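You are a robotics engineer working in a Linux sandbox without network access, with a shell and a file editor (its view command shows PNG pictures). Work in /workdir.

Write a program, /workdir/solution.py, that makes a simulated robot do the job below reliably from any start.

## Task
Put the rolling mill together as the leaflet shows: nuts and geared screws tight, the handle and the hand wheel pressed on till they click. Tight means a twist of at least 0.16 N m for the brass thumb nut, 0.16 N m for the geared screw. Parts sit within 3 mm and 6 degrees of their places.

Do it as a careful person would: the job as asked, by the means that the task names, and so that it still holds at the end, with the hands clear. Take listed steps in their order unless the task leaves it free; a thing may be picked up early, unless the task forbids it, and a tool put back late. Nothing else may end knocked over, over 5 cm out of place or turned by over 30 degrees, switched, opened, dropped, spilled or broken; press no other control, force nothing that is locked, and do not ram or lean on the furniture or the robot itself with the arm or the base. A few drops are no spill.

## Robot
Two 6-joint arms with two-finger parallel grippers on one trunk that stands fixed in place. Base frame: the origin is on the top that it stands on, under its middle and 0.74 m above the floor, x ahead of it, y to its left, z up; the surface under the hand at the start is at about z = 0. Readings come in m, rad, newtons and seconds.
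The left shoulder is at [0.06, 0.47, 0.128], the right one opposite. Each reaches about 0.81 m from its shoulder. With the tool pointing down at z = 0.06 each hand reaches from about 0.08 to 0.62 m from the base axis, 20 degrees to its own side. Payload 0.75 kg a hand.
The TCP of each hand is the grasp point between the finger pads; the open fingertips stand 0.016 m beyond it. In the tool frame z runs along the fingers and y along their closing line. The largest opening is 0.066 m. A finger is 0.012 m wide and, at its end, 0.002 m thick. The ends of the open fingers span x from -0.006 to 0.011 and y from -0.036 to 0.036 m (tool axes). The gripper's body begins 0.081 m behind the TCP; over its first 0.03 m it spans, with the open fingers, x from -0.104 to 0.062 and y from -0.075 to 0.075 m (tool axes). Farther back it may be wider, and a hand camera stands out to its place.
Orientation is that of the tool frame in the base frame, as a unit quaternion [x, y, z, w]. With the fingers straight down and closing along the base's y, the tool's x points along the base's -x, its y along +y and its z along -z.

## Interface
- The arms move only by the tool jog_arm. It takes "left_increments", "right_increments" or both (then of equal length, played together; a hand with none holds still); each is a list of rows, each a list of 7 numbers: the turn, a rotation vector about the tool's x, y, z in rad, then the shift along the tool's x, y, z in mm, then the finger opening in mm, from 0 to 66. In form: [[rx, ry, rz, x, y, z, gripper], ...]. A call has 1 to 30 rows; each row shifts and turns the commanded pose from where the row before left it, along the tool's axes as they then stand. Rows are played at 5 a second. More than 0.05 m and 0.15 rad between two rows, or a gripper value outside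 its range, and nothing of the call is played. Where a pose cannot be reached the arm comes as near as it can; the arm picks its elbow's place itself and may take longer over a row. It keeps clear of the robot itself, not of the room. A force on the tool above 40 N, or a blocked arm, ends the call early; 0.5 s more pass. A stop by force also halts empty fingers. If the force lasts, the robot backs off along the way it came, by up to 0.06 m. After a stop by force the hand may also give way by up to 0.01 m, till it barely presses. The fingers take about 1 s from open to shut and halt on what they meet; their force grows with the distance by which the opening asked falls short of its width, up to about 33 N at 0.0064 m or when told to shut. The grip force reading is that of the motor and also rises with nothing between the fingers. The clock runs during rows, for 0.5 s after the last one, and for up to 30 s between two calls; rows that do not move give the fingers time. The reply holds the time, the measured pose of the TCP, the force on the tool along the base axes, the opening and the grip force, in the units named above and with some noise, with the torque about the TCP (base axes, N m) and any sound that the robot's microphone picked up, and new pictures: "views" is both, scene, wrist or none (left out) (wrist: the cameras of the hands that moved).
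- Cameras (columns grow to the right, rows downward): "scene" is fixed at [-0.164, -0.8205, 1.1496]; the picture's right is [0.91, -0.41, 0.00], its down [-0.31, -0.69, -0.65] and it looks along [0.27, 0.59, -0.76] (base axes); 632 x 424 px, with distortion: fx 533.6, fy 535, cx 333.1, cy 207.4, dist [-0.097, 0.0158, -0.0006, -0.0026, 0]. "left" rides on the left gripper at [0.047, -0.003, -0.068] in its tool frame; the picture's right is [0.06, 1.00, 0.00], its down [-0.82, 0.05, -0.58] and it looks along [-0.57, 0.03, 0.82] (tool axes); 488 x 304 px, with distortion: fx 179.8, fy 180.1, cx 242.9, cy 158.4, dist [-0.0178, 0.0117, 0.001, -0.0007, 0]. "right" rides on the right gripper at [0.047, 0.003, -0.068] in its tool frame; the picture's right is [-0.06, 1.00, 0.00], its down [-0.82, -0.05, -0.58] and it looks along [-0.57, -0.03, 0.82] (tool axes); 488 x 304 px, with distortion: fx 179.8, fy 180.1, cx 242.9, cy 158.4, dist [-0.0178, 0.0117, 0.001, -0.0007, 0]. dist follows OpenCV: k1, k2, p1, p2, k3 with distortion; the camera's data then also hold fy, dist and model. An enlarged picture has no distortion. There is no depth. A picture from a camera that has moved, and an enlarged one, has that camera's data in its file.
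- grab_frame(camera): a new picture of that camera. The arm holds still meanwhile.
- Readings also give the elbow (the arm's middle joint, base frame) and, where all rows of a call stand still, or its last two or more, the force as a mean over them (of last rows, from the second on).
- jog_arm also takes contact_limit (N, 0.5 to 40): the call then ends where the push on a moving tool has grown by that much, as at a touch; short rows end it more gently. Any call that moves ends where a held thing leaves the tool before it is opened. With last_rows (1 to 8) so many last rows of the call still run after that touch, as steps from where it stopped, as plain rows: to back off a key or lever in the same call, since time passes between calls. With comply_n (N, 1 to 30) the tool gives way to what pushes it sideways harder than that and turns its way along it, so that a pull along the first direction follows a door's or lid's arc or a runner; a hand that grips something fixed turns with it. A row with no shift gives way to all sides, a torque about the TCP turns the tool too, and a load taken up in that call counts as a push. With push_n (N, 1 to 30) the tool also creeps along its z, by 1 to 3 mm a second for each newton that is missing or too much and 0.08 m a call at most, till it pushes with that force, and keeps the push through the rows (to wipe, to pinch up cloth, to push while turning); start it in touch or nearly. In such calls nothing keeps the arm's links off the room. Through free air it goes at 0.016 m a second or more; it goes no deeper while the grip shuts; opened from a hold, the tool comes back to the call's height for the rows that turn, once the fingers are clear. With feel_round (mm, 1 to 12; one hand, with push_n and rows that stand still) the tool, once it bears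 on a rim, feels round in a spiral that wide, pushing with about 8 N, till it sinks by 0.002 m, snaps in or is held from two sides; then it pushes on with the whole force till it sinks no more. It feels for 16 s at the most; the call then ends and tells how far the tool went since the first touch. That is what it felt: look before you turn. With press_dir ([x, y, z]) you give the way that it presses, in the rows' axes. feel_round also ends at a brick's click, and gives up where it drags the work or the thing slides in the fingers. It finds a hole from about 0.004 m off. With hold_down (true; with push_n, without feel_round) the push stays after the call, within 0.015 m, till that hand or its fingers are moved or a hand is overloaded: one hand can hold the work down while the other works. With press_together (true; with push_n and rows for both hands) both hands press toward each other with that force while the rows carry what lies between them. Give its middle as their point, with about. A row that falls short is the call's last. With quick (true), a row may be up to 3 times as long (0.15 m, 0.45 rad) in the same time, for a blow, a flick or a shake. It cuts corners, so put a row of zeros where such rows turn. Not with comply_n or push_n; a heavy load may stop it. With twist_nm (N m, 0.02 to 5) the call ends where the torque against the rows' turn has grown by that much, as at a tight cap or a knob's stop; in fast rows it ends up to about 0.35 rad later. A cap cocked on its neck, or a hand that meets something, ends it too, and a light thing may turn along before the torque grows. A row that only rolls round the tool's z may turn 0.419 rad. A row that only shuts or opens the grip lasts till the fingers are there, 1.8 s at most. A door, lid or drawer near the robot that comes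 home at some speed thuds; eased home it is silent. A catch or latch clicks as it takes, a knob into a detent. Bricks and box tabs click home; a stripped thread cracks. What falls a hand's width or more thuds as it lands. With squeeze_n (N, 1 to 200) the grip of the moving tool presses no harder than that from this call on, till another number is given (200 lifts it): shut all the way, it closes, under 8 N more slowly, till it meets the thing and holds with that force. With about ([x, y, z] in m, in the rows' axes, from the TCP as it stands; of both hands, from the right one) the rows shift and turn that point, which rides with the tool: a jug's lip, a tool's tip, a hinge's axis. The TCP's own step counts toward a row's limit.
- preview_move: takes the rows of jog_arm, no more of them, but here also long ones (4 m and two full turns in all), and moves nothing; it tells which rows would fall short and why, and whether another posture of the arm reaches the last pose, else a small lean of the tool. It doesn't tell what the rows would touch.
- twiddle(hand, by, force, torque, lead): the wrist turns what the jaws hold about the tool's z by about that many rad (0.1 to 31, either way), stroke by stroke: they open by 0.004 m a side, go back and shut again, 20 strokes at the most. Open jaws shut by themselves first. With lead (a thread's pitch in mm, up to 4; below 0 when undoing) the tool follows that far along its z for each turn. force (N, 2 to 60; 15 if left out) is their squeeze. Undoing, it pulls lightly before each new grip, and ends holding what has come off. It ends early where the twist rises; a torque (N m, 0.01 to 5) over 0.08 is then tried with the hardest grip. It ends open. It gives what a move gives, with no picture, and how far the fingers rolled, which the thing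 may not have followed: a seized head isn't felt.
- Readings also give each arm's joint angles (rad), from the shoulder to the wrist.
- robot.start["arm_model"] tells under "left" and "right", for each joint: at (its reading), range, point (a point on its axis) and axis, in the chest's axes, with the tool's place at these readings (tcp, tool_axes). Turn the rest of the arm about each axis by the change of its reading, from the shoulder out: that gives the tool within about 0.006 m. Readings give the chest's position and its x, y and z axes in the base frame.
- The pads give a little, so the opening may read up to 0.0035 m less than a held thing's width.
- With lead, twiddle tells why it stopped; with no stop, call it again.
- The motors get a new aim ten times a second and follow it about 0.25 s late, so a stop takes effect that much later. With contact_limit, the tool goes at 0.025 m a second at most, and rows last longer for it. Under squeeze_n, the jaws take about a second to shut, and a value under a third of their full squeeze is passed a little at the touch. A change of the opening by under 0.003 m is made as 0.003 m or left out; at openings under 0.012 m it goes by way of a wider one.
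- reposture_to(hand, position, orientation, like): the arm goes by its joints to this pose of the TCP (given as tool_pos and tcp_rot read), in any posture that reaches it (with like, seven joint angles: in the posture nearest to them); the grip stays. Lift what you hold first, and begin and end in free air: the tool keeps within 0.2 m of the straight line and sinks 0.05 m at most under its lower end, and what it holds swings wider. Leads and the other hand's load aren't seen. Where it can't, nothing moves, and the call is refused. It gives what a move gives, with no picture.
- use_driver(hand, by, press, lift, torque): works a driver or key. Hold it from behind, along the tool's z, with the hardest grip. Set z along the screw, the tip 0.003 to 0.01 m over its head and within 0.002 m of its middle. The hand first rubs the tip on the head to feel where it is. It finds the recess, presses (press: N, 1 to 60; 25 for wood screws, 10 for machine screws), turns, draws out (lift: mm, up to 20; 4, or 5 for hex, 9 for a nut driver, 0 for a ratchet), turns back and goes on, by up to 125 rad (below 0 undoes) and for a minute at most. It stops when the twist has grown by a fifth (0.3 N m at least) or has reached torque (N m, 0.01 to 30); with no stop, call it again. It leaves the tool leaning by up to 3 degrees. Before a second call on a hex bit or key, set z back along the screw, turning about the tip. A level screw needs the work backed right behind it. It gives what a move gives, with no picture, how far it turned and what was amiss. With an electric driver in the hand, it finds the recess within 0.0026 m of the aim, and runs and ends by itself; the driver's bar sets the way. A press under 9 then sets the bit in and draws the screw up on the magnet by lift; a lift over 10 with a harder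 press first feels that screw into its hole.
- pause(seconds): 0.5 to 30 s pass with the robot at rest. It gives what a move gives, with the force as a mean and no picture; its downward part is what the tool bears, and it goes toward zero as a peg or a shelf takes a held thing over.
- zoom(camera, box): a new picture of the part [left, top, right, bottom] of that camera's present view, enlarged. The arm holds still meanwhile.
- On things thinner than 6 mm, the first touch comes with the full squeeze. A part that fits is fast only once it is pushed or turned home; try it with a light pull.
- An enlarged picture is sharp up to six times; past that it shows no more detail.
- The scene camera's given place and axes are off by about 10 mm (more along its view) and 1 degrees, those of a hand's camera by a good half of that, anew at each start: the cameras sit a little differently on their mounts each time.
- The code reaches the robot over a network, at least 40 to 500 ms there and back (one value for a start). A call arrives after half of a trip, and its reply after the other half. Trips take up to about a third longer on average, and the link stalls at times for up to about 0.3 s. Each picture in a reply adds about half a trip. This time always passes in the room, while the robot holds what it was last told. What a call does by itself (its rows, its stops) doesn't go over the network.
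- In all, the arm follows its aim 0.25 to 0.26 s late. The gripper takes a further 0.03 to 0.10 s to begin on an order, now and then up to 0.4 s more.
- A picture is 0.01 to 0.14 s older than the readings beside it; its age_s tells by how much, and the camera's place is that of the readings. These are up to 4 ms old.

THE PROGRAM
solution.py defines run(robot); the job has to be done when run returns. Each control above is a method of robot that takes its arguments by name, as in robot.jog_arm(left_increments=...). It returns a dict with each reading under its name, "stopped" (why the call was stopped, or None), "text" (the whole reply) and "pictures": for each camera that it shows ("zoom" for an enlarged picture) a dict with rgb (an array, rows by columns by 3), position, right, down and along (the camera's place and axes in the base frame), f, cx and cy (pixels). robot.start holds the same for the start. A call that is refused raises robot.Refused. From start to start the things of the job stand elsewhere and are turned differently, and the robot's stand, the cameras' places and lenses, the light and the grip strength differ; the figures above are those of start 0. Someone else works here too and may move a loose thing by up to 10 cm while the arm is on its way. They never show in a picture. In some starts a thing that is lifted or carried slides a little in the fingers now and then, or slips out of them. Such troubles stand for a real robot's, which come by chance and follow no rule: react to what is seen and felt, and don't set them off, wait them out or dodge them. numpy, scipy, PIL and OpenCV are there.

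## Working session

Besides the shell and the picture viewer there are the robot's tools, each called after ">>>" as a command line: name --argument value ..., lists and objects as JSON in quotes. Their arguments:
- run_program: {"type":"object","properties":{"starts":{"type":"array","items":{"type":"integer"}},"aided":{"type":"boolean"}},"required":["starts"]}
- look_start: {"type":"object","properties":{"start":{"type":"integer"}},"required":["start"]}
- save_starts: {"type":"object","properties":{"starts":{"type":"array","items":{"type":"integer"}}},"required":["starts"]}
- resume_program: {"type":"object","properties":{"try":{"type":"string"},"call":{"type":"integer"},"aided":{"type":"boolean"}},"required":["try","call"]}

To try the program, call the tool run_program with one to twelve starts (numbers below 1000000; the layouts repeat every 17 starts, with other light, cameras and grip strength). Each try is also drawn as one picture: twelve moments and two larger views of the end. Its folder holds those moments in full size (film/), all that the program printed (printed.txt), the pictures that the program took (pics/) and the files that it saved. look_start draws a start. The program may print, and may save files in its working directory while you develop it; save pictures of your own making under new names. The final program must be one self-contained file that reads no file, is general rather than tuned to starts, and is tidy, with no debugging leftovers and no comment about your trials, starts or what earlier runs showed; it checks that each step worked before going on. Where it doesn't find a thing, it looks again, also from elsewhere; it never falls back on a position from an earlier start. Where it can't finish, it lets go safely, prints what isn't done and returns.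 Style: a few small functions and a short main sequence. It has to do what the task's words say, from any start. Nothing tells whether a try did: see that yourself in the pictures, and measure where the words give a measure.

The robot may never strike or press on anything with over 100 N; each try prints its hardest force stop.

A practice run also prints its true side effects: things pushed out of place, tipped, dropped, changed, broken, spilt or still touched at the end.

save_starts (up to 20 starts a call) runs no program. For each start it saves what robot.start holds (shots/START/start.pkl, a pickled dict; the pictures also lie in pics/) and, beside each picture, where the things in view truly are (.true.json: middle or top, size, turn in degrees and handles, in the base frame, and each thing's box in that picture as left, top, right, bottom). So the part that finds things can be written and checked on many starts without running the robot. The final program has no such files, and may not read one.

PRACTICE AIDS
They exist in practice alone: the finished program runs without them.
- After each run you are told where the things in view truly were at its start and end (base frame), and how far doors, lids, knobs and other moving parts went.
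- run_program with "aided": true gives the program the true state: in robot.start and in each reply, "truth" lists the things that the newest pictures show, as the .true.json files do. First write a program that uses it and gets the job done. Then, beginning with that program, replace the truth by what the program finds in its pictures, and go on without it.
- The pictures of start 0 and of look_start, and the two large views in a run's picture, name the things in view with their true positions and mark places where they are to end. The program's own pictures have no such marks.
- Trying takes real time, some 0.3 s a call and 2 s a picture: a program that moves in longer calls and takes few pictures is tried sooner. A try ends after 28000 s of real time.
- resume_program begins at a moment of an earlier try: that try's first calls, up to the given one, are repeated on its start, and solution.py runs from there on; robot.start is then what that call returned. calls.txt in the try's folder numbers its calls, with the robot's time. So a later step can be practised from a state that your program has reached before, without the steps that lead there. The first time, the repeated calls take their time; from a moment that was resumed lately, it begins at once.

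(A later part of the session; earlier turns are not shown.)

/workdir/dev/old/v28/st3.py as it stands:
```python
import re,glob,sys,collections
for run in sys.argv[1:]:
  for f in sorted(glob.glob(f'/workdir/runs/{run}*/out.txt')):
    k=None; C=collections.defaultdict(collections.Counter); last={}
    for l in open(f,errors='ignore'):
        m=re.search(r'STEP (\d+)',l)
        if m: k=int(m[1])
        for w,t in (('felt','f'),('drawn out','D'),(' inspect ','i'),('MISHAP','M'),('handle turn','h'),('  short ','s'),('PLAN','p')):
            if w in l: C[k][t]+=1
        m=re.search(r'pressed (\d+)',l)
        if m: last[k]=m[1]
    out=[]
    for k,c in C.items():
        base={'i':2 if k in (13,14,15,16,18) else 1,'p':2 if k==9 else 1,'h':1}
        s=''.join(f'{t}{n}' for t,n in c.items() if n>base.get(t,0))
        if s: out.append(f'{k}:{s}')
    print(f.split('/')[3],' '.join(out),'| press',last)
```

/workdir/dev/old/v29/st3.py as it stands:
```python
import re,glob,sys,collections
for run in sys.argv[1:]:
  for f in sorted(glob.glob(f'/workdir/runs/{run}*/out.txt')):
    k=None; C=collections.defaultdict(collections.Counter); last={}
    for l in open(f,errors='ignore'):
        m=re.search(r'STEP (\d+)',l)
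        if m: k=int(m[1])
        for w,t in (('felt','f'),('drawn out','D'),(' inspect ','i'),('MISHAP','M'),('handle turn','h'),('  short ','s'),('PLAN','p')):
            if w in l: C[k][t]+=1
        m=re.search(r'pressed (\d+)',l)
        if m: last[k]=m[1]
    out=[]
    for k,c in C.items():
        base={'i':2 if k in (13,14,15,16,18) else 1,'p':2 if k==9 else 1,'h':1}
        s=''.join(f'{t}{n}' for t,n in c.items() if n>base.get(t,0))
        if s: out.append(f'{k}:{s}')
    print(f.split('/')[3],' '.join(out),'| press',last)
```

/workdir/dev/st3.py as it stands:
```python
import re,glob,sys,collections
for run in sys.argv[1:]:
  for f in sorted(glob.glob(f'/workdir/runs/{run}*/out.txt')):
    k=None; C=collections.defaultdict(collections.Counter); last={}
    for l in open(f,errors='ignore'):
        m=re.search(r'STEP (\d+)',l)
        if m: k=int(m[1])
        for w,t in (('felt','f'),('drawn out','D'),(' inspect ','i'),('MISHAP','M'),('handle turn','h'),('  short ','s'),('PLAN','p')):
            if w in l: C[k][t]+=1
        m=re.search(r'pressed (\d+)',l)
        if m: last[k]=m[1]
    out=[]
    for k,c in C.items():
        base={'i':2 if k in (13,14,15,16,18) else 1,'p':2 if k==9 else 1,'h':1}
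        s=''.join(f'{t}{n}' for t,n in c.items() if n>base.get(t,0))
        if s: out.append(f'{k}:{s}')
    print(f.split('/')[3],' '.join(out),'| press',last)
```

>>> run_program --starts '[85,86,87,88,90,93,95,97,98,99,100,101]'

```text
start 85: the program ran to its end; ended at 1728 s after 931 calls; force stops 0; side effects: none; picture: runs/030_start85/film.png
truly, at the start (base frame, m): mill frame middle [0.279, 0.048, 0.073], turned -95.0 degrees; short bronze bearing middle [0.15, 0.169, 0.011], turned 75.0 degrees; tall bronze bearing middle [0.424, -0.039, 0.018], turned -80.0 degrees; black pressure block middle [0.142, 0.228, 0.009], turned -108.0 degrees; short bronze bearing middle [0.188, 0.521, 0.011], turned 25.0 degrees; tall bronze bearing middle [0.406, 0.106, 0.018], turned 41.0 degrees; black pressure block middle [0.522, 0.302, 0.009], turned 99.0 degrees; plain roller middle [0.383, 0.304, 0.032], turned -180.0 degrees; grooved roller middle [0.445, 0.317, 0.032], turned -180.0 degrees; gear guard middle [0.276, 0.413, 0.058], turned -90.0 degrees; feed table middle [0.374, -0.431, 0.033], turned -95.0 degrees; red bridge middle [0.432, -0.157, 0.03], turned -90.0 degrees; mill washer middle [0.281, -0.197, 0.018], turned -90.0 degrees; mill washer middle [0.239, -0.197, 0.018], turned -90.0 degrees; brass gear middle [0.142, -0.237, 0.015], turned 160.0 degrees; brass thumb nut middle [0.276, -0.239, 0.016], turned -83.0 degrees
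truly, at the end (base frame, m): mill frame middle [0.279, 0.048, 0.073], turned -95.0 degrees; tall bronze bearing middle [0.275, 0.0, 0.074], turned -95.0 degrees; short bronze bearing middle [0.276, 0.0, 0.045], turned 85.0 degrees; tall bronze bearing middle [0.283, 0.097, 0.074], turned 85.0 degrees; black pressure block middle [0.276, 0.0, 0.1], turned 85.0 degrees; plain roller middle [0.279, 0.043, 0.057], turned 175.0 degrees; grooved roller middle [0.28, 0.056, 0.09], turned 175.0 degrees; gear guard middle [0.286, 0.122, 0.063], turned -95.0 degrees; feed table middle [0.238, 0.051, 0.047], turned 85.0 degrees; red bridge middle [0.28, 0.049, 0.139], turned -94.0 degrees; mill washer middle [0.301, -0.002, 0.129], turned -43.0 degrees; brass gear middle [0.28, 0.049, 0.165], turned 155.0 degrees; geared screw middle [0.276, 0.001, 0.136], turned 63.0 degrees; brass thumb nut middle [0.257, 0.098, 0.137], turned 125.0 degrees; geared screw middle [0.283, 0.096, 0.136], turned 120.0 degrees; black tee handle middle [0.28, 0.049, 0.183], turned 84.0 degrees
The rolling mill is put together.

start 86: the program ran to its end; ended at 1986 s after 890 calls; force stops 0; side effects: none; picture: runs/030_start86/film.png
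truly, at the start (base frame, m): mill frame middle [0.303, 0.03, 0.073], turned -89.0 degrees; short bronze bearing middle [0.403, 0.079, 0.011], turned -36.0 degrees; tall bronze bearing middle [0.441, 0.156, 0.018], turned -98.0 degrees; black pressure block middle [0.323, 0.254, 0.018], turned 6.0 degrees; short bronze bearing middle [0.122, 0.153, 0.011], turned -12.0 degrees; tall bronze bearing middle [0.277, 0.285, 0.027], turned -13.0 degrees; black pressure block middle [0.135, 0.049, 0.009], turned 132.0 degrees; plain roller middle [0.378, 0.309, 0.032], turned 178.0 degrees; grooved roller middle [0.441, 0.319, 0.032], turned 178.0 degrees; gear guard middle [0.277, 0.423, 0.058], turned -93.0 degrees; feed table middle [0.503, -0.416, 0.033], turned 72.0 degrees; red bridge middle [0.429, -0.175, 0.03], turned -90.0 degrees; mill washer middle [0.278, -0.215, 0.018], turned -90.0 degrees; mill washer middle [0.236, -0.215, 0.018], turned -90.0 degrees; brass gear middle [0.282, -0.411, 0.015], turned -88.0 degrees; brass thumb nut middle [0.191, -0.014, 0.007], turned 31.0 degrees
truly, at the end (base frame, m): mill frame middle [0.303, 0.03, 0.073], turned -89.0 degrees; short bronze bearing middle [0.302, 0.079, 0.045], turned -89.0 degrees; tall bronze bearing middle [0.302, 0.079, 0.074], turned -89.0 degrees; black pressure block middle [0.304, -0.018, 0.1], turned 92.0 degrees; short bronze bearing middle [0.304, -0.018, 0.045], turned 91.0 degrees; tall bronze bearing middle [0.304, -0.018, 0.074], turned 92.0 degrees; plain roller middle [0.303, 0.024, 0.057], turned -179.0 degrees; grooved roller middle [0.303, 0.038, 0.09], turned -179.0 degrees; gear guard middle [0.302, 0.105, 0.063], turned -89.0 degrees; feed table middle [0.261, 0.029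, 0.047], turned -88.0 degrees; red bridge middle [0.303, 0.03, 0.139], turned -89.0 degrees; brass gear middle [0.303, 0.03, 0.165], turned -37.0 degrees; brass thumb nut middle [0.276, 0.077, 0.137], turned 72.0 degrees; geared screw middle [0.302, 0.078, 0.136], turned 110.0 degrees; geared screw middle [0.304, -0.018, 0.136], turned 149.0 degrees; black tee handle middle [0.303, 0.03, 0.183], turned 92.0 degrees
The rolling mill is put together.

start 87: the program ran to its end; ended at 1635 s after 929 calls; force stops 0; side effects: none; picture: runs/030_start87/film.png
truly, at the start (base frame, m): mill frame middle [0.291, 0.032, 0.073], turned -89.0 degrees; short bronze bearing middle [0.151, 0.048, 0.011], turned -105.0 degrees; tall bronze bearing middle [0.16, 0.169, 0.018], turned -37.0 degrees; black pressure block middle [0.376, 0.521, 0.009], turned -8.0 degrees; short bronze bearing middle [0.533, 0.325, 0.011], turned -140.0 degrees; tall bronze bearing middle [0.403, -0.01, 0.018], turned 78.0 degrees; black pressure block middle [0.419, 0.116, 0.009], turned -140.0 degrees; plain roller middle [0.386, 0.318, 0.032], turned -178.0 degrees; grooved roller middle [0.448, 0.333, 0.032], turned -178.0 degrees; gear guard middle [0.277, 0.424, 0.058], turned -88.0 degrees; feed table middle [0.555, -0.349, 0.033], turned 37.0 degrees; red bridge middle [0.42, -0.165, 0.03], turned -88.0 degrees; mill washer middle [0.27, -0.21, 0.018], turned -88.0 degrees; mill washer middle [0.228, -0.211, 0.018], turned -88.0 degrees; brass gear middle [0.191, -0.406, 0.015], turned -95.0 degrees; brass thumb nut middle [0.444, 0.05, 0.007], turned -102.0 degrees
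truly, at the end (base frame, m): mill frame middle [0.291, 0.032, 0.073], turned -89.0 degrees; tall bronze bearing middle [0.292, -0.017, 0.074], turned 91.0 degrees; black pressure block middle [0.292, -0.017, 0.1], turned -89.0 degrees; short bronze bearing middle [0.292, -0.017, 0.045], turned -89.0 degrees; tall bronze bearing middle [0.291, 0.08, 0.074], turned 91.0 degrees; black pressure block middle [0.291, 0.079, 0.1], turned -89.0 degrees; plain roller middle [0.291, 0.026, 0.057], turned -179.0 degrees; grooved roller middle [0.292, 0.037, 0.09], turned -179.0 degrees; gear guard middle [0.29, 0.107, 0.063], turned -89.0 degrees; feed table middle [0.249, 0.031, 0.047], turned -89.0 degrees; red bridge middle [0.291, 0.032, 0.139], turned -89.0 degrees; brass gear middle [0.291, 0.032, 0.165], turned 169.0 degrees; brass thumb nut middle [0.264, 0.079, 0.137], turned -126.0 degrees; geared screw middle [0.29, 0.08, 0.136], turned -102.0 degrees; brass thumb nut middle [0.318, -0.016, 0.137], turned 73.0 degrees; geared screw middle [0.292, -0.016, 0.136], turned 151.0 degrees
The rolling mill is put together.

start 88: the program ran to its end; ended at 1911 s after 933 calls; force stops 0; side effects: none; picture: runs/030_start88/film.png
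truly, at the start (base frame, m): mill frame middle [0.304, 0.04, 0.073], turned -90.0 degrees; short bronze bearing middle [0.143, 0.056, 0.011], turned -2.0 degrees; tall bronze bearing middle [0.603, 0.382, 0.018], turned -173.0 degrees; black pressure block middle [0.199, 0.338, 0.015], turned -84.0 degrees; short bronze bearing middle [0.168, -0.026, 0.011], turned -30.0 degrees; tall bronze bearing middle [0.39, 0.464, 0.015], turned -85.0 degrees; black pressure block middle [0.47, 0.032, 0.009], turned 51.0 degrees; plain roller middle [0.377, 0.284, 0.032], turned 180.0 degrees; grooved roller middle [0.439, 0.297, 0.032], turned 180.0 degrees; gear guard middle [0.271, 0.395, 0.058], turned -90.0 degrees; feed table middle [0.421, -0.289, 0.042], turned 83.0 degrees; red bridge middle [0.429, -0.175, 0.03], turned -90.0 degrees; mill washer middle [0.278, -0.215, 0.018], turned -90.0 degrees; mill washer middle [0.236, -0.215, 0.018], turned -90.0 degrees; brass gear middle [0.243, -0.141, 0.024], turned -46.0 degrees; geared screw middle [0.386, -0.404, 0.026], turned -13.0 degrees
truly, at the end (base frame, m): mill frame middle [0.304, 0.04, 0.073], turned -90.0 degrees; tall bronze bearing middle [0.304, -0.008, 0.074], turned -90.0 degrees; black pressure block middle [0.304, -0.008, 0.1], turned 89.0 degrees; short bronze bearing middle [0.304, -0.008, 0.045], turned -90.0 degrees; tall bronze bearing middle [0.304, 0.089, 0.074], turned -90.0 degrees; black pressure block middle [0.304, 0.088, 0.1], turned 90.0 degrees; plain roller middle [0.304, 0.035, 0.057], turned 180.0 degrees; grooved roller middle [0.304, 0.047, 0.09], turned 180.0 degrees; gear guard middle [0.304, 0.115, 0.063], turned -90.0 degrees; feed table middle [0.262, 0.04, 0.047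], turned -90.0 degrees; red bridge middle [0.304, 0.039, 0.139], turned -90.0 degrees; mill washer middle [0.278, 0.088, 0.129], turned -48.0 degrees; brass gear middle [0.304, 0.04, 0.165], turned -37.0 degrees; brass thumb nut middle [0.33, -0.008, 0.137], turned 20.0 degrees; geared screw middle [0.304, -0.009, 0.136], turned 45.0 degrees; brass thumb nut middle [0.278, 0.088, 0.137], turned 107.0 degrees
The rolling mill is put together.

start 90: the program ran to its end; ended at 1736 s after 905 calls; force stops 0; side effects: none; picture: runs/030_start90/film.png
truly, at the start (base frame, m): mill frame middle [0.302, 0.031, 0.073], turned -94.0 degrees; short bronze bearing middle [0.431, 0.111, 0.011], turned 52.0 degrees; tall bronze bearing middle [0.294, 0.348, 0.027], turned 1.0 degrees; black pressure block middle [0.095, 0.248, 0.009], turned 1.0 degrees; short bronze bearing middle [0.215, 0.513, 0.011], turned 12.0 degrees; tall bronze bearing middle [0.347, 0.167, 0.023], turned 9.0 degrees; black pressure block middle [0.172, 0.131, 0.009], turned -99.0 degrees; plain roller middle [0.383, 0.304, 0.032], turned -180.0 degrees; grooved roller middle [0.445, 0.317, 0.032], turned -180.0 degrees; gear guard middle [0.276, 0.413, 0.058], turned -90.0 degrees; feed table middle [0.228, -0.381, 0.023], turned -105.0 degrees; red bridge middle [0.429, -0.175, 0.03], turned -90.0 degrees; mill washer middle [0.278, -0.215, 0.018], turned -90.0 degrees; mill washer middle [0.236, -0.215, 0.018], turned -90.0 degrees; brass gear middle [0.256, -0.41, 0.015], turned -58.0 degrees; brass thumb nut middle [0.149, 0.035, 0.007], turned -129.0 degrees
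truly, at the end (base frame, m): mill frame middle [0.302, 0.031, 0.073], turned -94.0 degrees; short bronze bearing middle [0.305, 0.079, 0.045], turned -94.0 degrees; tall bronze bearing middle [0.299, -0.017, 0.074], turned -94.0 degrees; black pressure block middle [0.299, -0.017, 0.1], turned 86.0 degrees; short bronze bearing middle [0.299, -0.017, 0.045], turned -94.0 degrees; tall bronze bearing middle [0.305, 0.079, 0.074], turned 86.0 degrees; plain roller middle [0.301, 0.026, 0.057], turned 176.0 degrees; grooved roller middle [0.302, 0.038, 0.09], turned 176.0 degrees; gear guard middle [0.307, 0.105, 0.063], turned -94.0 degrees; feed table middle [0.261, 0.034, 0.047], turned -94.0 degrees; red bridge middle [0.301, 0.03, 0.139], turned -94.0 degrees; brass gear middle [0.301, 0.03, 0.165], turned -6.0 degrees; brass thumb nut middle [0.279, 0.081, 0.137], turned -177.0 degrees; geared screw middle [0.298, -0.017, 0.136], turned 104.0 degrees; geared screw middle [0.305, 0.078, 0.136], turned 125.0 degrees; black tee handle middle [0.301, 0.03, 0.183], turned 88.0 degrees
The rolling mill is put together.

start 93: the program ran to its end; ended at 1555 s after 873 calls; force stops 0; side effects: none; picture: runs/030_start93/film.png
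truly, at the start (base frame, m): mill frame middle [0.3, 0.004, 0.073], turned -88.0 degrees; short bronze bearing middle [0.27, 0.144, 0.02], turned -57.0 degrees; tall bronze bearing middle [0.461, 0.127, 0.027], turned 91.0 degrees; black pressure block middle [0.129, 0.173, 0.009], turned 84.0 degrees; short bronze bearing middle [0.167, 0.344, 0.011], turned -170.0 degrees; tall bronze bearing middle [0.521, 0.304, 0.018], turned 62.0 degrees; black pressure block middle [0.273, 0.272, 0.018], turned 16.0 degrees; plain roller middle [0.383, 0.253, 0.032], turned 180.0 degrees; grooved roller middle [0.445, 0.266, 0.032], turned 180.0 degrees; gear guard middle [0.276, 0.363, 0.058], turned -90.0 degrees; feed table middle [0.121, -0.334, 0.033], turned -141.0 degrees; red bridge middle [0.542, -0.309, 0.021], turned 113.0 degrees; mill washer middle [0.278, -0.265, 0.018], turned -90.0 degrees; mill washer middle [0.236, -0.265, 0.018], turned -90.0 degrees; brass gear middle [0.45, -0.123, 0.02], turned -125.0 degrees; brass thumb nut middle [0.396, -0.362, 0.016], turned -112.0 degrees
truly, at the end (base frame, m): mill frame middle [0.3, 0.004, 0.073], turned -88.0 degrees; short bronze bearing middle [0.298, 0.052, 0.045], turned -88.0 degrees; tall bronze bearing middle [0.298, 0.052, 0.074], turned 92.0 degrees; short bronze bearing middle [0.302, -0.045, 0.045], turned 91.0 degrees; tall bronze bearing middle [0.301, -0.045, 0.074], turned 92.0 degrees; black pressure block middle [0.301, -0.045, 0.1], turned -88.0 degrees; plain roller middle [0.3, -0.002, 0.057], turned -179.0 degrees; grooved roller middle [0.299, 0.011, 0.09], turned -178.0 degrees; gear guard middle [0.298, 0.078, 0.063], turned -88.0 degrees; feed table middle [0.258, 0.002, 0.047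], turned -88.0 degrees; red bridge middle [0.3, 0.004, 0.139], turned 92.0 degrees; brass gear middle [0.3, 0.004, 0.165], turned -140.0 degrees; geared screw middle [0.299, 0.052, 0.136], turned 126.0 degrees; brass thumb nut middle [0.272, 0.051, 0.137], turned -137.0 degrees; geared screw middle [0.302, -0.044, 0.136], turned 132.0 degrees; black tee handle middle [0.3, 0.004, 0.183], turned 91.0 degrees
The rolling mill is put together.

start 95: the program ran to its end; ended at 2708 s after 1153 calls; force stops 0; side effects: none; picture: runs/030_start95/film.png
truly, at the start (base frame, m): mill frame middle [0.327, 0.057, 0.073], turned -89.0 degrees; short bronze bearing middle [0.433, 0.178, 0.02], turned 152.0 degrees; tall bronze bearing middle [0.141, 0.198, 0.018], turned -101.0 degrees; black pressure block middle [0.213, 0.208, 0.018], turned -65.0 degrees; short bronze bearing middle [0.189, 0.499, 0.011], turned -159.0 degrees; tall bronze bearing middle [0.313, 0.263, 0.027], turned 153.0 degrees; black pressure block middle [0.341, 0.518, 0.009], turned 123.0 degrees; plain roller middle [0.383, 0.304, 0.032], turned -180.0 degrees; grooved roller middle [0.445, 0.317, 0.032], turned -180.0 degrees; gear guard middle [0.276, 0.413, 0.058], turned -90.0 degrees; feed table middle [0.517, -0.399, 0.033], turned 129.0 degrees; red bridge middle [0.429, -0.175, 0.03], turned -90.0 degrees; mill washer middle [0.278, -0.215, 0.018], turned -90.0 degrees; mill washer middle [0.236, -0.215, 0.018], turned -90.0 degrees; brass gear middle [0.343, -0.453, 0.015], turned -109.0 degrees; brass thumb nut middle [0.415, -0.043, 0.007], turned 127.0 degrees
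truly, at the end (base frame, m): mill frame middle [0.327, 0.057, 0.073], turned -89.0 degrees; short bronze bearing middle [0.326, 0.106, 0.045], turned 92.0 degrees; tall bronze bearing middle [0.329, 0.009, 0.074], turned -89.0 degrees; black pressure block middle [0.326, 0.106, 0.1], turned -88.0 degrees; short bronze bearing middle [0.328, 0.009, 0.045], turned -89.0 degrees; tall bronze bearing middle [0.327, 0.105, 0.074], turned -89.0 degrees; black pressure block middle [0.329, 0.009, 0.1], turned 91.0 degrees; plain roller middle [0.328, 0.051, 0.057], turned -179.0 degrees; grooved roller middle [0.327, 0.064, 0.09], turned 1.0 degrees; gear guard middle [0.326, 0.131, 0.063], turned -89.0 degrees; feed table middle [0.285, 0.057, 0.047], turned 92.0 degrees; red bridge middle [0.327, 0.057, 0.139], turned -88.0 degrees; brass gear middle [0.343, -0.453, 0.015], turned -109.0 degrees; brass thumb nut middle [0.415, -0.043, 0.007], turned 127.0 degrees; geared screw middle [0.548, -0.28, 0.026], turned 78.0 degrees; brass thumb nut middle [0.451, 0.05, 0.007], turned 38.0 degrees
Not done: washer, thumb nut, thumb nut, geared screw, geared screw, brass gear, handle, hand wheel

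start 97: the program ran to its end; ended at 2030 s after 911 calls; force stops 0; side effects: none; picture: runs/030_start97/film.png
truly, at the start (base frame, m): mill frame middle [0.299, 0.044, 0.073], turned -88.0 degrees; short bronze bearing middle [0.16, 0.033, 0.011], turned -144.0 degrees; tall bronze bearing middle [0.468, 0.159, 0.023], turned 1.0 degrees; black pressure block middle [0.296, 0.231, 0.018], turned -112.0 degrees; short bronze bearing middle [0.243, 0.504, 0.011], turned -21.0 degrees; tall bronze bearing middle [0.13, 0.297, 0.018], turned -23.0 degrees; black pressure block middle [0.105, 0.164, 0.009], turned -118.0 degrees; plain roller middle [0.388, 0.305, 0.032], turned 180.0 degrees; grooved roller middle [0.45, 0.318, 0.032], turned 180.0 degrees; gear guard middle [0.281, 0.414, 0.058], turned -90.0 degrees; feed table middle [0.414, -0.161, 0.042], turned -1.0 degrees; red bridge middle [0.57, -0.269, 0.021], turned -136.0 degrees; mill washer middle [0.278, -0.215, 0.018], turned -90.0 degrees; mill washer middle [0.236, -0.215, 0.018], turned -90.0 degrees; brass gear middle [0.092, -0.124, 0.015], turned 154.0 degrees; brass thumb nut middle [0.396, -0.286, 0.016], turned 26.0 degrees
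truly, at the end (base frame, m): mill frame middle [0.299, 0.045, 0.073], turned -88.0 degrees; tall bronze bearing middle [0.296, 0.093, 0.074], turned 93.0 degrees; black pressure block middle [0.296, 0.093, 0.1], turned -87.0 degrees; short bronze bearing middle [0.301, -0.004, 0.045], turned -87.0 degrees; tall bronze bearing middle [0.301, -0.004, 0.074], turned -87.0 degrees; black pressure block middle [0.301, -0.003, 0.1], turned -87.0 degrees; plain roller middle [0.299, 0.039, 0.057], turned 3.0 degrees; grooved roller middle [0.298, 0.051, 0.09], turned -177.0 degrees; gear guard middle [0.296, 0.118, 0.063], turned -88.0 degrees; feed table middle [0.257, 0.043, 0.047], turned 93.0 degrees; red bridge middle [0.299, 0.044, 0.139], turned -88.0 degrees; brass gear middle [0.299, 0.044, 0.165], turned -180.0 degrees; geared screw middle [0.297, 0.092, 0.136], turned -96.0 degrees; brass thumb nut middle [0.271, 0.091, 0.137], turned -42.0 degrees; geared screw middle [0.301, -0.004, 0.136], turned 121.0 degrees; black tee handle middle [0.299, 0.044, 0.183], turned 95.0 degrees
The rolling mill is put together.

start 98: the program ran to its end; ended at 2130 s after 968 calls; force stops 0; side effects: none; picture: runs/030_start98/film.png
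truly, at the start (base frame, m): mill frame middle [0.307, 0.036, 0.073], turned -96.0 degrees; short bronze bearing middle [0.461, -0.035, 0.011], turned 162.0 degrees; tall bronze bearing middle [0.303, 0.241, 0.027], turned -21.0 degrees; black pressure block middle [0.454, 0.059, 0.009], turned 124.0 degrees; short bronze bearing middle [0.369, 0.543, 0.011], turned 111.0 degrees; tall bronze bearing middle [0.385, 0.45, 0.027], turned 16.0 degrees; black pressure block middle [0.195, 0.091, 0.009], turned 147.0 degrees; plain roller middle [0.389, 0.313, 0.032], turned 178.0 degrees; grooved roller middle [0.451, 0.324, 0.032], turned 178.0 degrees; gear guard middle [0.286, 0.426, 0.058], turned -92.0 degrees; red bridge middle [0.458, -0.199, 0.03], turned 86.0 degrees; mill washer middle [0.278, -0.215, 0.018], turned -90.0 degrees; mill washer middle [0.236, -0.215, 0.018], turned -90.0 degrees; brass gear middle [0.26, -0.396, 0.015], turned 15.0 degrees; brass thumb nut middle [0.113, 0.08, 0.007], turned -104.0 degrees; geared screw middle [0.343, -0.376, 0.026], turned -176.0 degrees
truly, at the end (base frame, m): mill frame middle [0.307, 0.036, 0.073], turned -96.0 degrees; tall bronze bearing middle [0.312, 0.085, 0.074], turned 84.0 degrees; black pressure block middle [0.302, -0.011, 0.1], turned 84.0 degrees; short bronze bearing middle [0.303, -0.012, 0.045], turned 84.0 degrees; tall bronze bearing middle [0.302, -0.012, 0.074], turned -96.0 degrees; plain roller middle [0.307, 0.031, 0.057], turned -6.0 degrees; grooved roller middle [0.308, 0.043, 0.09], turned -6.0 degrees; gear guard middle [0.315, 0.11, 0.063], turned -96.0 degrees; feed table middle [0.266, 0.04, 0.047], turned -96.0 degrees; red bridge middle [0.307, 0.036, 0.139], turned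 84.0 degrees; brass gear middle [0.307, 0.036, 0.165], turned 55.0 degrees; brass thumb nut middle [0.286, 0.087, 0.137], turned -75.0 degrees; geared screw middle [0.302, -0.012, 0.136], turned -102.0 degrees; geared screw middle [0.312, 0.084, 0.136], turned 124.0 degrees; black tee handle middle [0.307, 0.036, 0.183], turned 84.0 degrees; hand wheel middle [0.299, -0.043, 0.057], turned -6.0 degrees
The rolling mill is put together.

start 99: the program ran to its end; ended at 1614 s after 917 calls; force stops 0; side effects: none; picture: runs/030_start99/film.png
truly, at the start (base frame, m): mill frame middle [0.304, 0.04, 0.073], turned -90.0 degrees; short bronze bearing middle [0.097, 0.267, 0.011], turned 103.0 degrees; tall bronze bearing middle [0.438, 0.424, 0.027], turned 66.0 degrees; black pressure block middle [0.472, 0.19, 0.018], turned 11.0 degrees; short bronze bearing middle [0.416, 0.053, 0.011], turned 75.0 degrees; tall bronze bearing middle [0.154, 0.192, 0.018], turned 127.0 degrees; black pressure block middle [0.191, 0.112, 0.009], turned -60.0 degrees; plain roller middle [0.399, 0.303, 0.032], turned 178.0 degrees; grooved roller middle [0.461, 0.314, 0.032], turned 178.0 degrees; gear guard middle [0.296, 0.416, 0.058], turned -92.0 degrees; feed table middle [0.566, -0.25, 0.033], turned -95.0 degrees; red bridge middle [0.429, -0.175, 0.03], turned -90.0 degrees; mill washer middle [0.278, -0.215, 0.018], turned -90.0 degrees; mill washer middle [0.236, -0.215, 0.018], turned -90.0 degrees; brass gear middle [0.141, -0.201, 0.015], turned 96.0 degrees; brass thumb nut middle [0.181, 0.006, 0.007], turned 53.0 degrees
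truly, at the end (base frame, m): mill frame middle [0.304, 0.04, 0.073], turned -90.0 degrees; short bronze bearing middle [0.304, -0.008, 0.045], turned -90.0 degrees; tall bronze bearing middle [0.304, -0.008, 0.074], turned 90.0 degrees; black pressure block middle [0.304, -0.008, 0.1], turned 89.0 degrees; short bronze bearing middle [0.304, 0.089, 0.045], turned -90.0 degrees; plain roller middle [0.304, 0.035, 0.057], turned 179.0 degrees; grooved roller middle [0.304, 0.048, 0.09], turned 180.0 degrees; gear guard middle [0.304, 0.114, 0.063], turned -90.0 degrees; feed table middle [0.262, 0.04, 0.047], turned -90.0 degrees; red bridge middle [0.303, 0.04, 0.139], turned -90.0 degrees; brass gear middle [0.303, 0.04, 0.165], turned 87.0 degrees; brass thumb nut middle [0.278, 0.088, 0.137], turned 57.0 degrees; geared screw middle [0.303, -0.008, 0.136], turned -105.0 degrees; brass thumb nut middle [0.33, -0.008, 0.137], turned -81.0 degrees; geared screw middle [0.303, 0.088, 0.136], turned 129.0 degrees; black tee handle middle [0.303, 0.04, 0.183], turned 90.0 degrees
The rolling mill is put together.

start 100: the program ran to its end; ended at 1809 s after 890 calls; force stops 0; side effects: none; picture: runs/030_start100/film.png
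truly, at the start (base frame, m): mill frame middle [0.278, 0.029, 0.073], turned -94.0 degrees; short bronze bearing middle [0.207, 0.517, 0.011], turned -73.0 degrees; tall bronze bearing middle [0.398, 0.174, 0.023], turned -5.0 degrees; black pressure block middle [0.324, 0.276, 0.018], turned -42.0 degrees; short bronze bearing middle [0.141, -0.049, 0.011], turned -157.0 degrees; tall bronze bearing middle [0.455, 0.081, 0.018], turned 32.0 degrees; black pressure block middle [0.13, 0.211, 0.009], turned -134.0 degrees; plain roller middle [0.383, 0.304, 0.032], turned -180.0 degrees; grooved roller middle [0.445, 0.317, 0.032], turned -180.0 degrees; gear guard middle [0.276, 0.413, 0.058], turned -90.0 degrees; feed table middle [0.047, -0.176, 0.033], turned 32.0 degrees; red bridge middle [0.446, -0.171, 0.03], turned -90.0 degrees; mill washer middle [0.295, -0.21, 0.018], turned -90.0 degrees; mill washer middle [0.253, -0.21, 0.018], turned -90.0 degrees; brass gear middle [0.424, -0.405, 0.015], turned 90.0 degrees; brass thumb nut middle [0.123, -0.119, 0.007], turned -32.0 degrees
truly, at the end (base frame, m): mill frame middle [0.278, 0.029, 0.073], turned -94.0 degrees; short bronze bearing middle [0.274, -0.019, 0.045], turned -94.0 degrees; tall bronze bearing middle [0.282, 0.077, 0.074], turned 85.0 degrees; black pressure block middle [0.282, 0.077, 0.1], turned -95.0 degrees; tall bronze bearing middle [0.274, -0.02, 0.074], turned 85.0 degrees; black pressure block middle [0.274, -0.019, 0.1], turned -94.0 degrees; plain roller middle [0.278, 0.024, 0.057], turned 175.0 degrees; grooved roller middle [0.279, 0.034, 0.09], turned 176.0 degrees; gear guard middle [0.284, 0.103, 0.063], turned -94.0 degrees; feed table middle [0.236, 0.032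, 0.047], turned 86.0 degrees; red bridge middle [0.278, 0.028, 0.139], turned -95.0 degrees; mill washer middle [0.3, -0.021, 0.129], turned -53.0 degrees; brass gear middle [0.278, 0.028, 0.165], turned 145.0 degrees; geared screw middle [0.281, 0.076, 0.136], turned 7.0 degrees; brass thumb nut middle [0.256, 0.079, 0.137], turned -153.0 degrees; geared screw middle [0.274, -0.02, 0.136], turned 123.0 degrees
The rolling mill is put together.

start 101: the program ran to its end; ended at 1930 s after 916 calls; force stops 0; side effects: none; picture: runs/030_start101/film.png
truly, at the start (base frame, m): mill frame middle [0.309, 0.018, 0.073], turned -91.0 degrees; short bronze bearing middle [0.156, 0.049, 0.011], turned -126.0 degrees; tall bronze bearing middle [0.325, 0.507, 0.018], turned -13.0 degrees; black pressure block middle [0.245, 0.489, 0.009], turned -52.0 degrees; short bronze bearing middle [0.26, 0.222, 0.02], turned 33.0 degrees; tall bronze bearing middle [0.427, 0.412, 0.027], turned -172.0 degrees; plain roller middle [0.4, 0.282, 0.032], turned -178.0 degrees; grooved roller middle [0.462, 0.297, 0.032], turned -178.0 degrees; gear guard middle [0.29, 0.388, 0.058], turned -88.0 degrees; feed table middle [0.115, -0.096, 0.033], turned 91.0 degrees; red bridge middle [0.429, -0.175, 0.03], turned -90.0 degrees; mill washer middle [0.278, -0.215, 0.018], turned -90.0 degrees; mill washer middle [0.236, -0.215, 0.018], turned -90.0 degrees; brass gear middle [0.362, -0.374, 0.022], turned -145.0 degrees; brass thumb nut middle [0.184, -0.004, 0.007], turned -170.0 degrees; geared screw middle [0.437, -0.014, 0.026], turned 116.0 degrees
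truly, at the end (base frame, m): mill frame middle [0.309, 0.018, 0.073], turned -91.0 degrees; tall bronze bearing middle [0.308, -0.031, 0.074], turned -91.0 degrees; black pressure block middle [0.308, -0.03, 0.1], turned -91.0 degrees; short bronze bearing middle [0.308, -0.03, 0.045], turned 89.0 degrees; tall bronze bearing middle [0.31, 0.066, 0.074], turned -91.0 degrees; plain roller middle [0.309, 0.013, 0.057], turned 179.0 degrees; grooved roller middle [0.309, 0.025, 0.09], turned 179.0 degrees; gear guard middle [0.311, 0.092, 0.063], turned -91.0 degrees; feed table middle [0.267, 0.018, 0.047], turned -90.0 degrees; red bridge middle [0.31, 0.017, 0.139], turned -91.0 degrees; brass gear middle [0.31, 0.017, 0.165], turned -21.0 degrees; geared screw middle [0.311, 0.065, 0.136], turned 39.0 degrees; brass thumb nut middle [0.284, 0.066, 0.137], turned -90.0 degrees; geared screw middle [0.309, -0.031, 0.136], turned 114.0 degrees; black tee handle middle [0.31, 0.017, 0.183], turned 89.0 degrees; hand wheel middle [0.307, -0.062, 0.057], turned -1.0 degrees
The rolling mill is put together.
```

```bash
cd /workdir/dev; for n in 85 86 87 88 90 93 95 97 98 99 100 101; do echo "== $n"; grep -aE "MISHAP|SLIP|FAILED|no plan|none known|END|Error|backed out|sprang|  back " ../runs/030_start$n/out.txt | cut -c1-150; done; python st3.py 030
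```

```text
== 85
[198 409s v80] MISHAP the tall bearing is not there [415. -41. 103.]
[873 1618s v215]   backed out [ -0.5  -0.6 -19.7   0.2   0.2  -0.2] [-0.5 -4.2 -1.6]
[919 1709s v227]   sprang [-4.3  5.5 -2.6 -0.2 -0.7 -0.3]
[923 1715s v227]   back [-1.5 -0.4 -1.5 -0.  -0.4  0.4] [0.3 0.8 0. ]
[931 1728s v229] END 0 0
== 86
[831 1843s v203]   backed out [  5.8  -0.  -17.9   0.    0.3  -1.1] [ 0.7  4.8 -1.3]
[890 1986s v221] END 0 0
== 87
[809 1417s v193] MISHAP the hand does not get to the brass gear [ 189. -406.   40.]
[861 1516s v207]   backed out [  1.4  -0.5 -19.3  -0.1  -0.1   0.4] [ 0.3  3.1 -1.8]
[917 1616s v221]   sprang [-6.5  6.4 -3.  -0.3 -1.  -0.3]
[921 1622s v221]   back [ 0.   0.6 -1.3 -0.  -0.1  0.4] [-0.1 -1.5  0.1]
[929 1635s v223] END 0 0
== 88
[182 396s v72] MISHAP the tall bearing is not where it was [124. 239.  60.]
[198 432s v76] MISHAP the tall bearing slipped out of the fingers [131. 142.  64.]
[875 1794s v218]   backed out [ -1.    0.2 -19.5   0.3  -0.1   0. ] [ 0.6  1.5 -0.9]
[921 1890s v230]   sprang [-4.4  5.6 -1.6 -0.3 -0.6 -0.9]
[925 1896s v230]   back [ 0.1 -0.7 -0.7 -0.2 -0.1  0.4] [-0.3 -2.7 -1.3]
[933 1911s v232] END 0 0
== 90
[846 1624s v212]   backed out [  0.1   0.3 -19.2   0.1   0.1  -0.6] [ 0.1  5.2 -0.8]
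[905 1736s v228] END 0 0
== 93
[814 1448s v205]   backed out [ -0.2  -0.8 -18.9   0.    0.1   0. ] [ 0.5  0.2 -2.5]
[862 1537s v217]   sprang [-6.5  5.4 -2.3 -0.2 -1.   0.1]
[865 1542s v217]   back [-0.8  0.2 -1.1  0.3 -0.2  0.1] [-0.7  0.1  1.4]
[873 1555s v219] END 0 0
== 95
[404 824s v154] SLIP [ 0.74 -1.56  8.62]
[415 844s v160] MISHAP the washer is not in the mill [342.  12. 206.]
[518 1109s v205] MISHAP the washer is not where it was [ 345. -422.   42.]
[529 1140s v209] MISHAP the washer is not where it was [ 511. -350.   35.]
[548 1180s v217] MISHAP the washer is not where it was [ 491. -172.   45.]
[585 1286s v232] no plan washer [371. -20.   1.] 0
[596 1347s v236] no plan washer [278. -23.   1.] 2
[628 1490s v248] MISHAP the washer is not where it was [137. -41.  53.]
[639 1514s v252] no plan washer [277. -25.   1.] 2
[800 1922s v325] MISHAP the fingers missed the washer [ 651. -564.   19.]
[875 2081s v360] MISHAP the washer is not where it was [ 359. -579.   41.]
[892 2123s v367] MISHAP the washer is not where it was [ 419. -348.   43.]
[914 2187s v375] MISHAP the washer is not where it was [ 250. -360.   53.]
[929 2227s v379] MISHAP the fingers missed the washer [ 439. -385.   15.]
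[1148 2695s v482] none known
[1148 2695s v482] FAILED 12
[1153 2708s v482] END 0 0
== 97
[626 1370s v178] MISHAP the geared screw has shifted in the fingers [286.  88. 193.]
[862 1910s v213]   backed out [  1.3   0.3 -19.2  -0.6   0.1  -0.1] [ 0.3  4.7 -1.6]
[911 2030s v228] END 0 0
== 98
[213 513s v85] MISHAP the tall bearing slipped out of the fingers [384. 450.  87.]
[909 1999s v215]   backed out [ -0.3  -0.3 -17.8   0.1  -0.2  -0.1] [ 0.3 -2.  -0.6]
[968 2129s v231] END 0 0
== 99
[851 1500s v205]   backed out [ -0.7  -0.1 -17.5   0.1  -0.2  -0.1] [ 0.4  1.2 -2.4]
[906 1593s v219]   sprang [-6.7  6.2 -3.2 -0.1 -1.1 -0.4]
[909 1598s v219]   back [-0.6  0.9 -2.7  0.   0.   0.2] [-1.4 -2.5  0.5]
[917 1614s v221] END 0 0
== 100
[86 208s v40] MISHAP the short bearing is not there [137. -46.  92.]
[831 1688s v206]   backed out [  3.4   0.  -16.7  -0.4  -0.4  -1. ] [ 0.6  2.5 -3. ]
[879 1788s v218]   sprang [-6.8  5.4 -3.6 -0.1 -1.5 -0.6]
[882 1794s v218]   back [-1.9 -0.7 -2.5  0.2 -0.5 -0. ] [-0.5 -1.8 -0.3]
[890 1809s v220] END 0 0
== 101
[859 1798s v203]   backed out [  0.4   0.3 -17.4  -0.2  -0.3  -0.2] [ 1.2  3.4 -1.4]
[904 1905s v216]   sprang [-5.2  5.8 -2.2 -0.3 -0.9  0.4]
[908 1912s v216]   back [-0.6 -2.2 -1.   0.  -0.4 -0.2] [1.1 1.1 1.5]
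[916 1930s v218] END 0 0
030_start100 0:p2M1 12:s1f1 17:s1f1 | press {18: '24', 19: '20'}
030_start101 11:s1f1 19:s1f1 | press {18: '24', 19: '20'}
030_start85 1:p2 4:p2M1s3f1D1 14:s1f1 18:s1f1 | press {18: '24', 19: '20'}
030_start86 1:s1 14:s1f1 18:h2 19:s2f2 | press {18: '20'}
030_start87 5:s1f1 12:s1f1 17:p2M1 18:h2 | press {18: '24', 19: '20'}
030_start88 3:p4M2 10:s1f1 12:s1f1 14:s1f1 16:s1f1 17:s1f1 | press {18: '24', 19: '20'}
030_start90 1:p2 8:p2 11:s1f1 12:s1f1 18:s1f1h2 | press {18: '24', 19: '20'}
030_start93 5:s2f2 18:s1f1 | press {18: '24', 19: '20'}
030_start95 1:p2 5:s1f1 11:s1f1 12:p10s1M10 | press {}
030_start97 0:s1f1 3:s2 12:s1f1 15:p2M1 19:s1f1 | press {18: '24'}
030_start98 0:p2 2:s2f2D1 4:p2M1 7:s1f1 17:s1f1 18:p2h2 | press {18: '20', 19: '20'}
030_start99 4:s1 11:s1f1 15:s1f1 17:s1f1 18:h2 | press {18: '24', 19: '20'}
```

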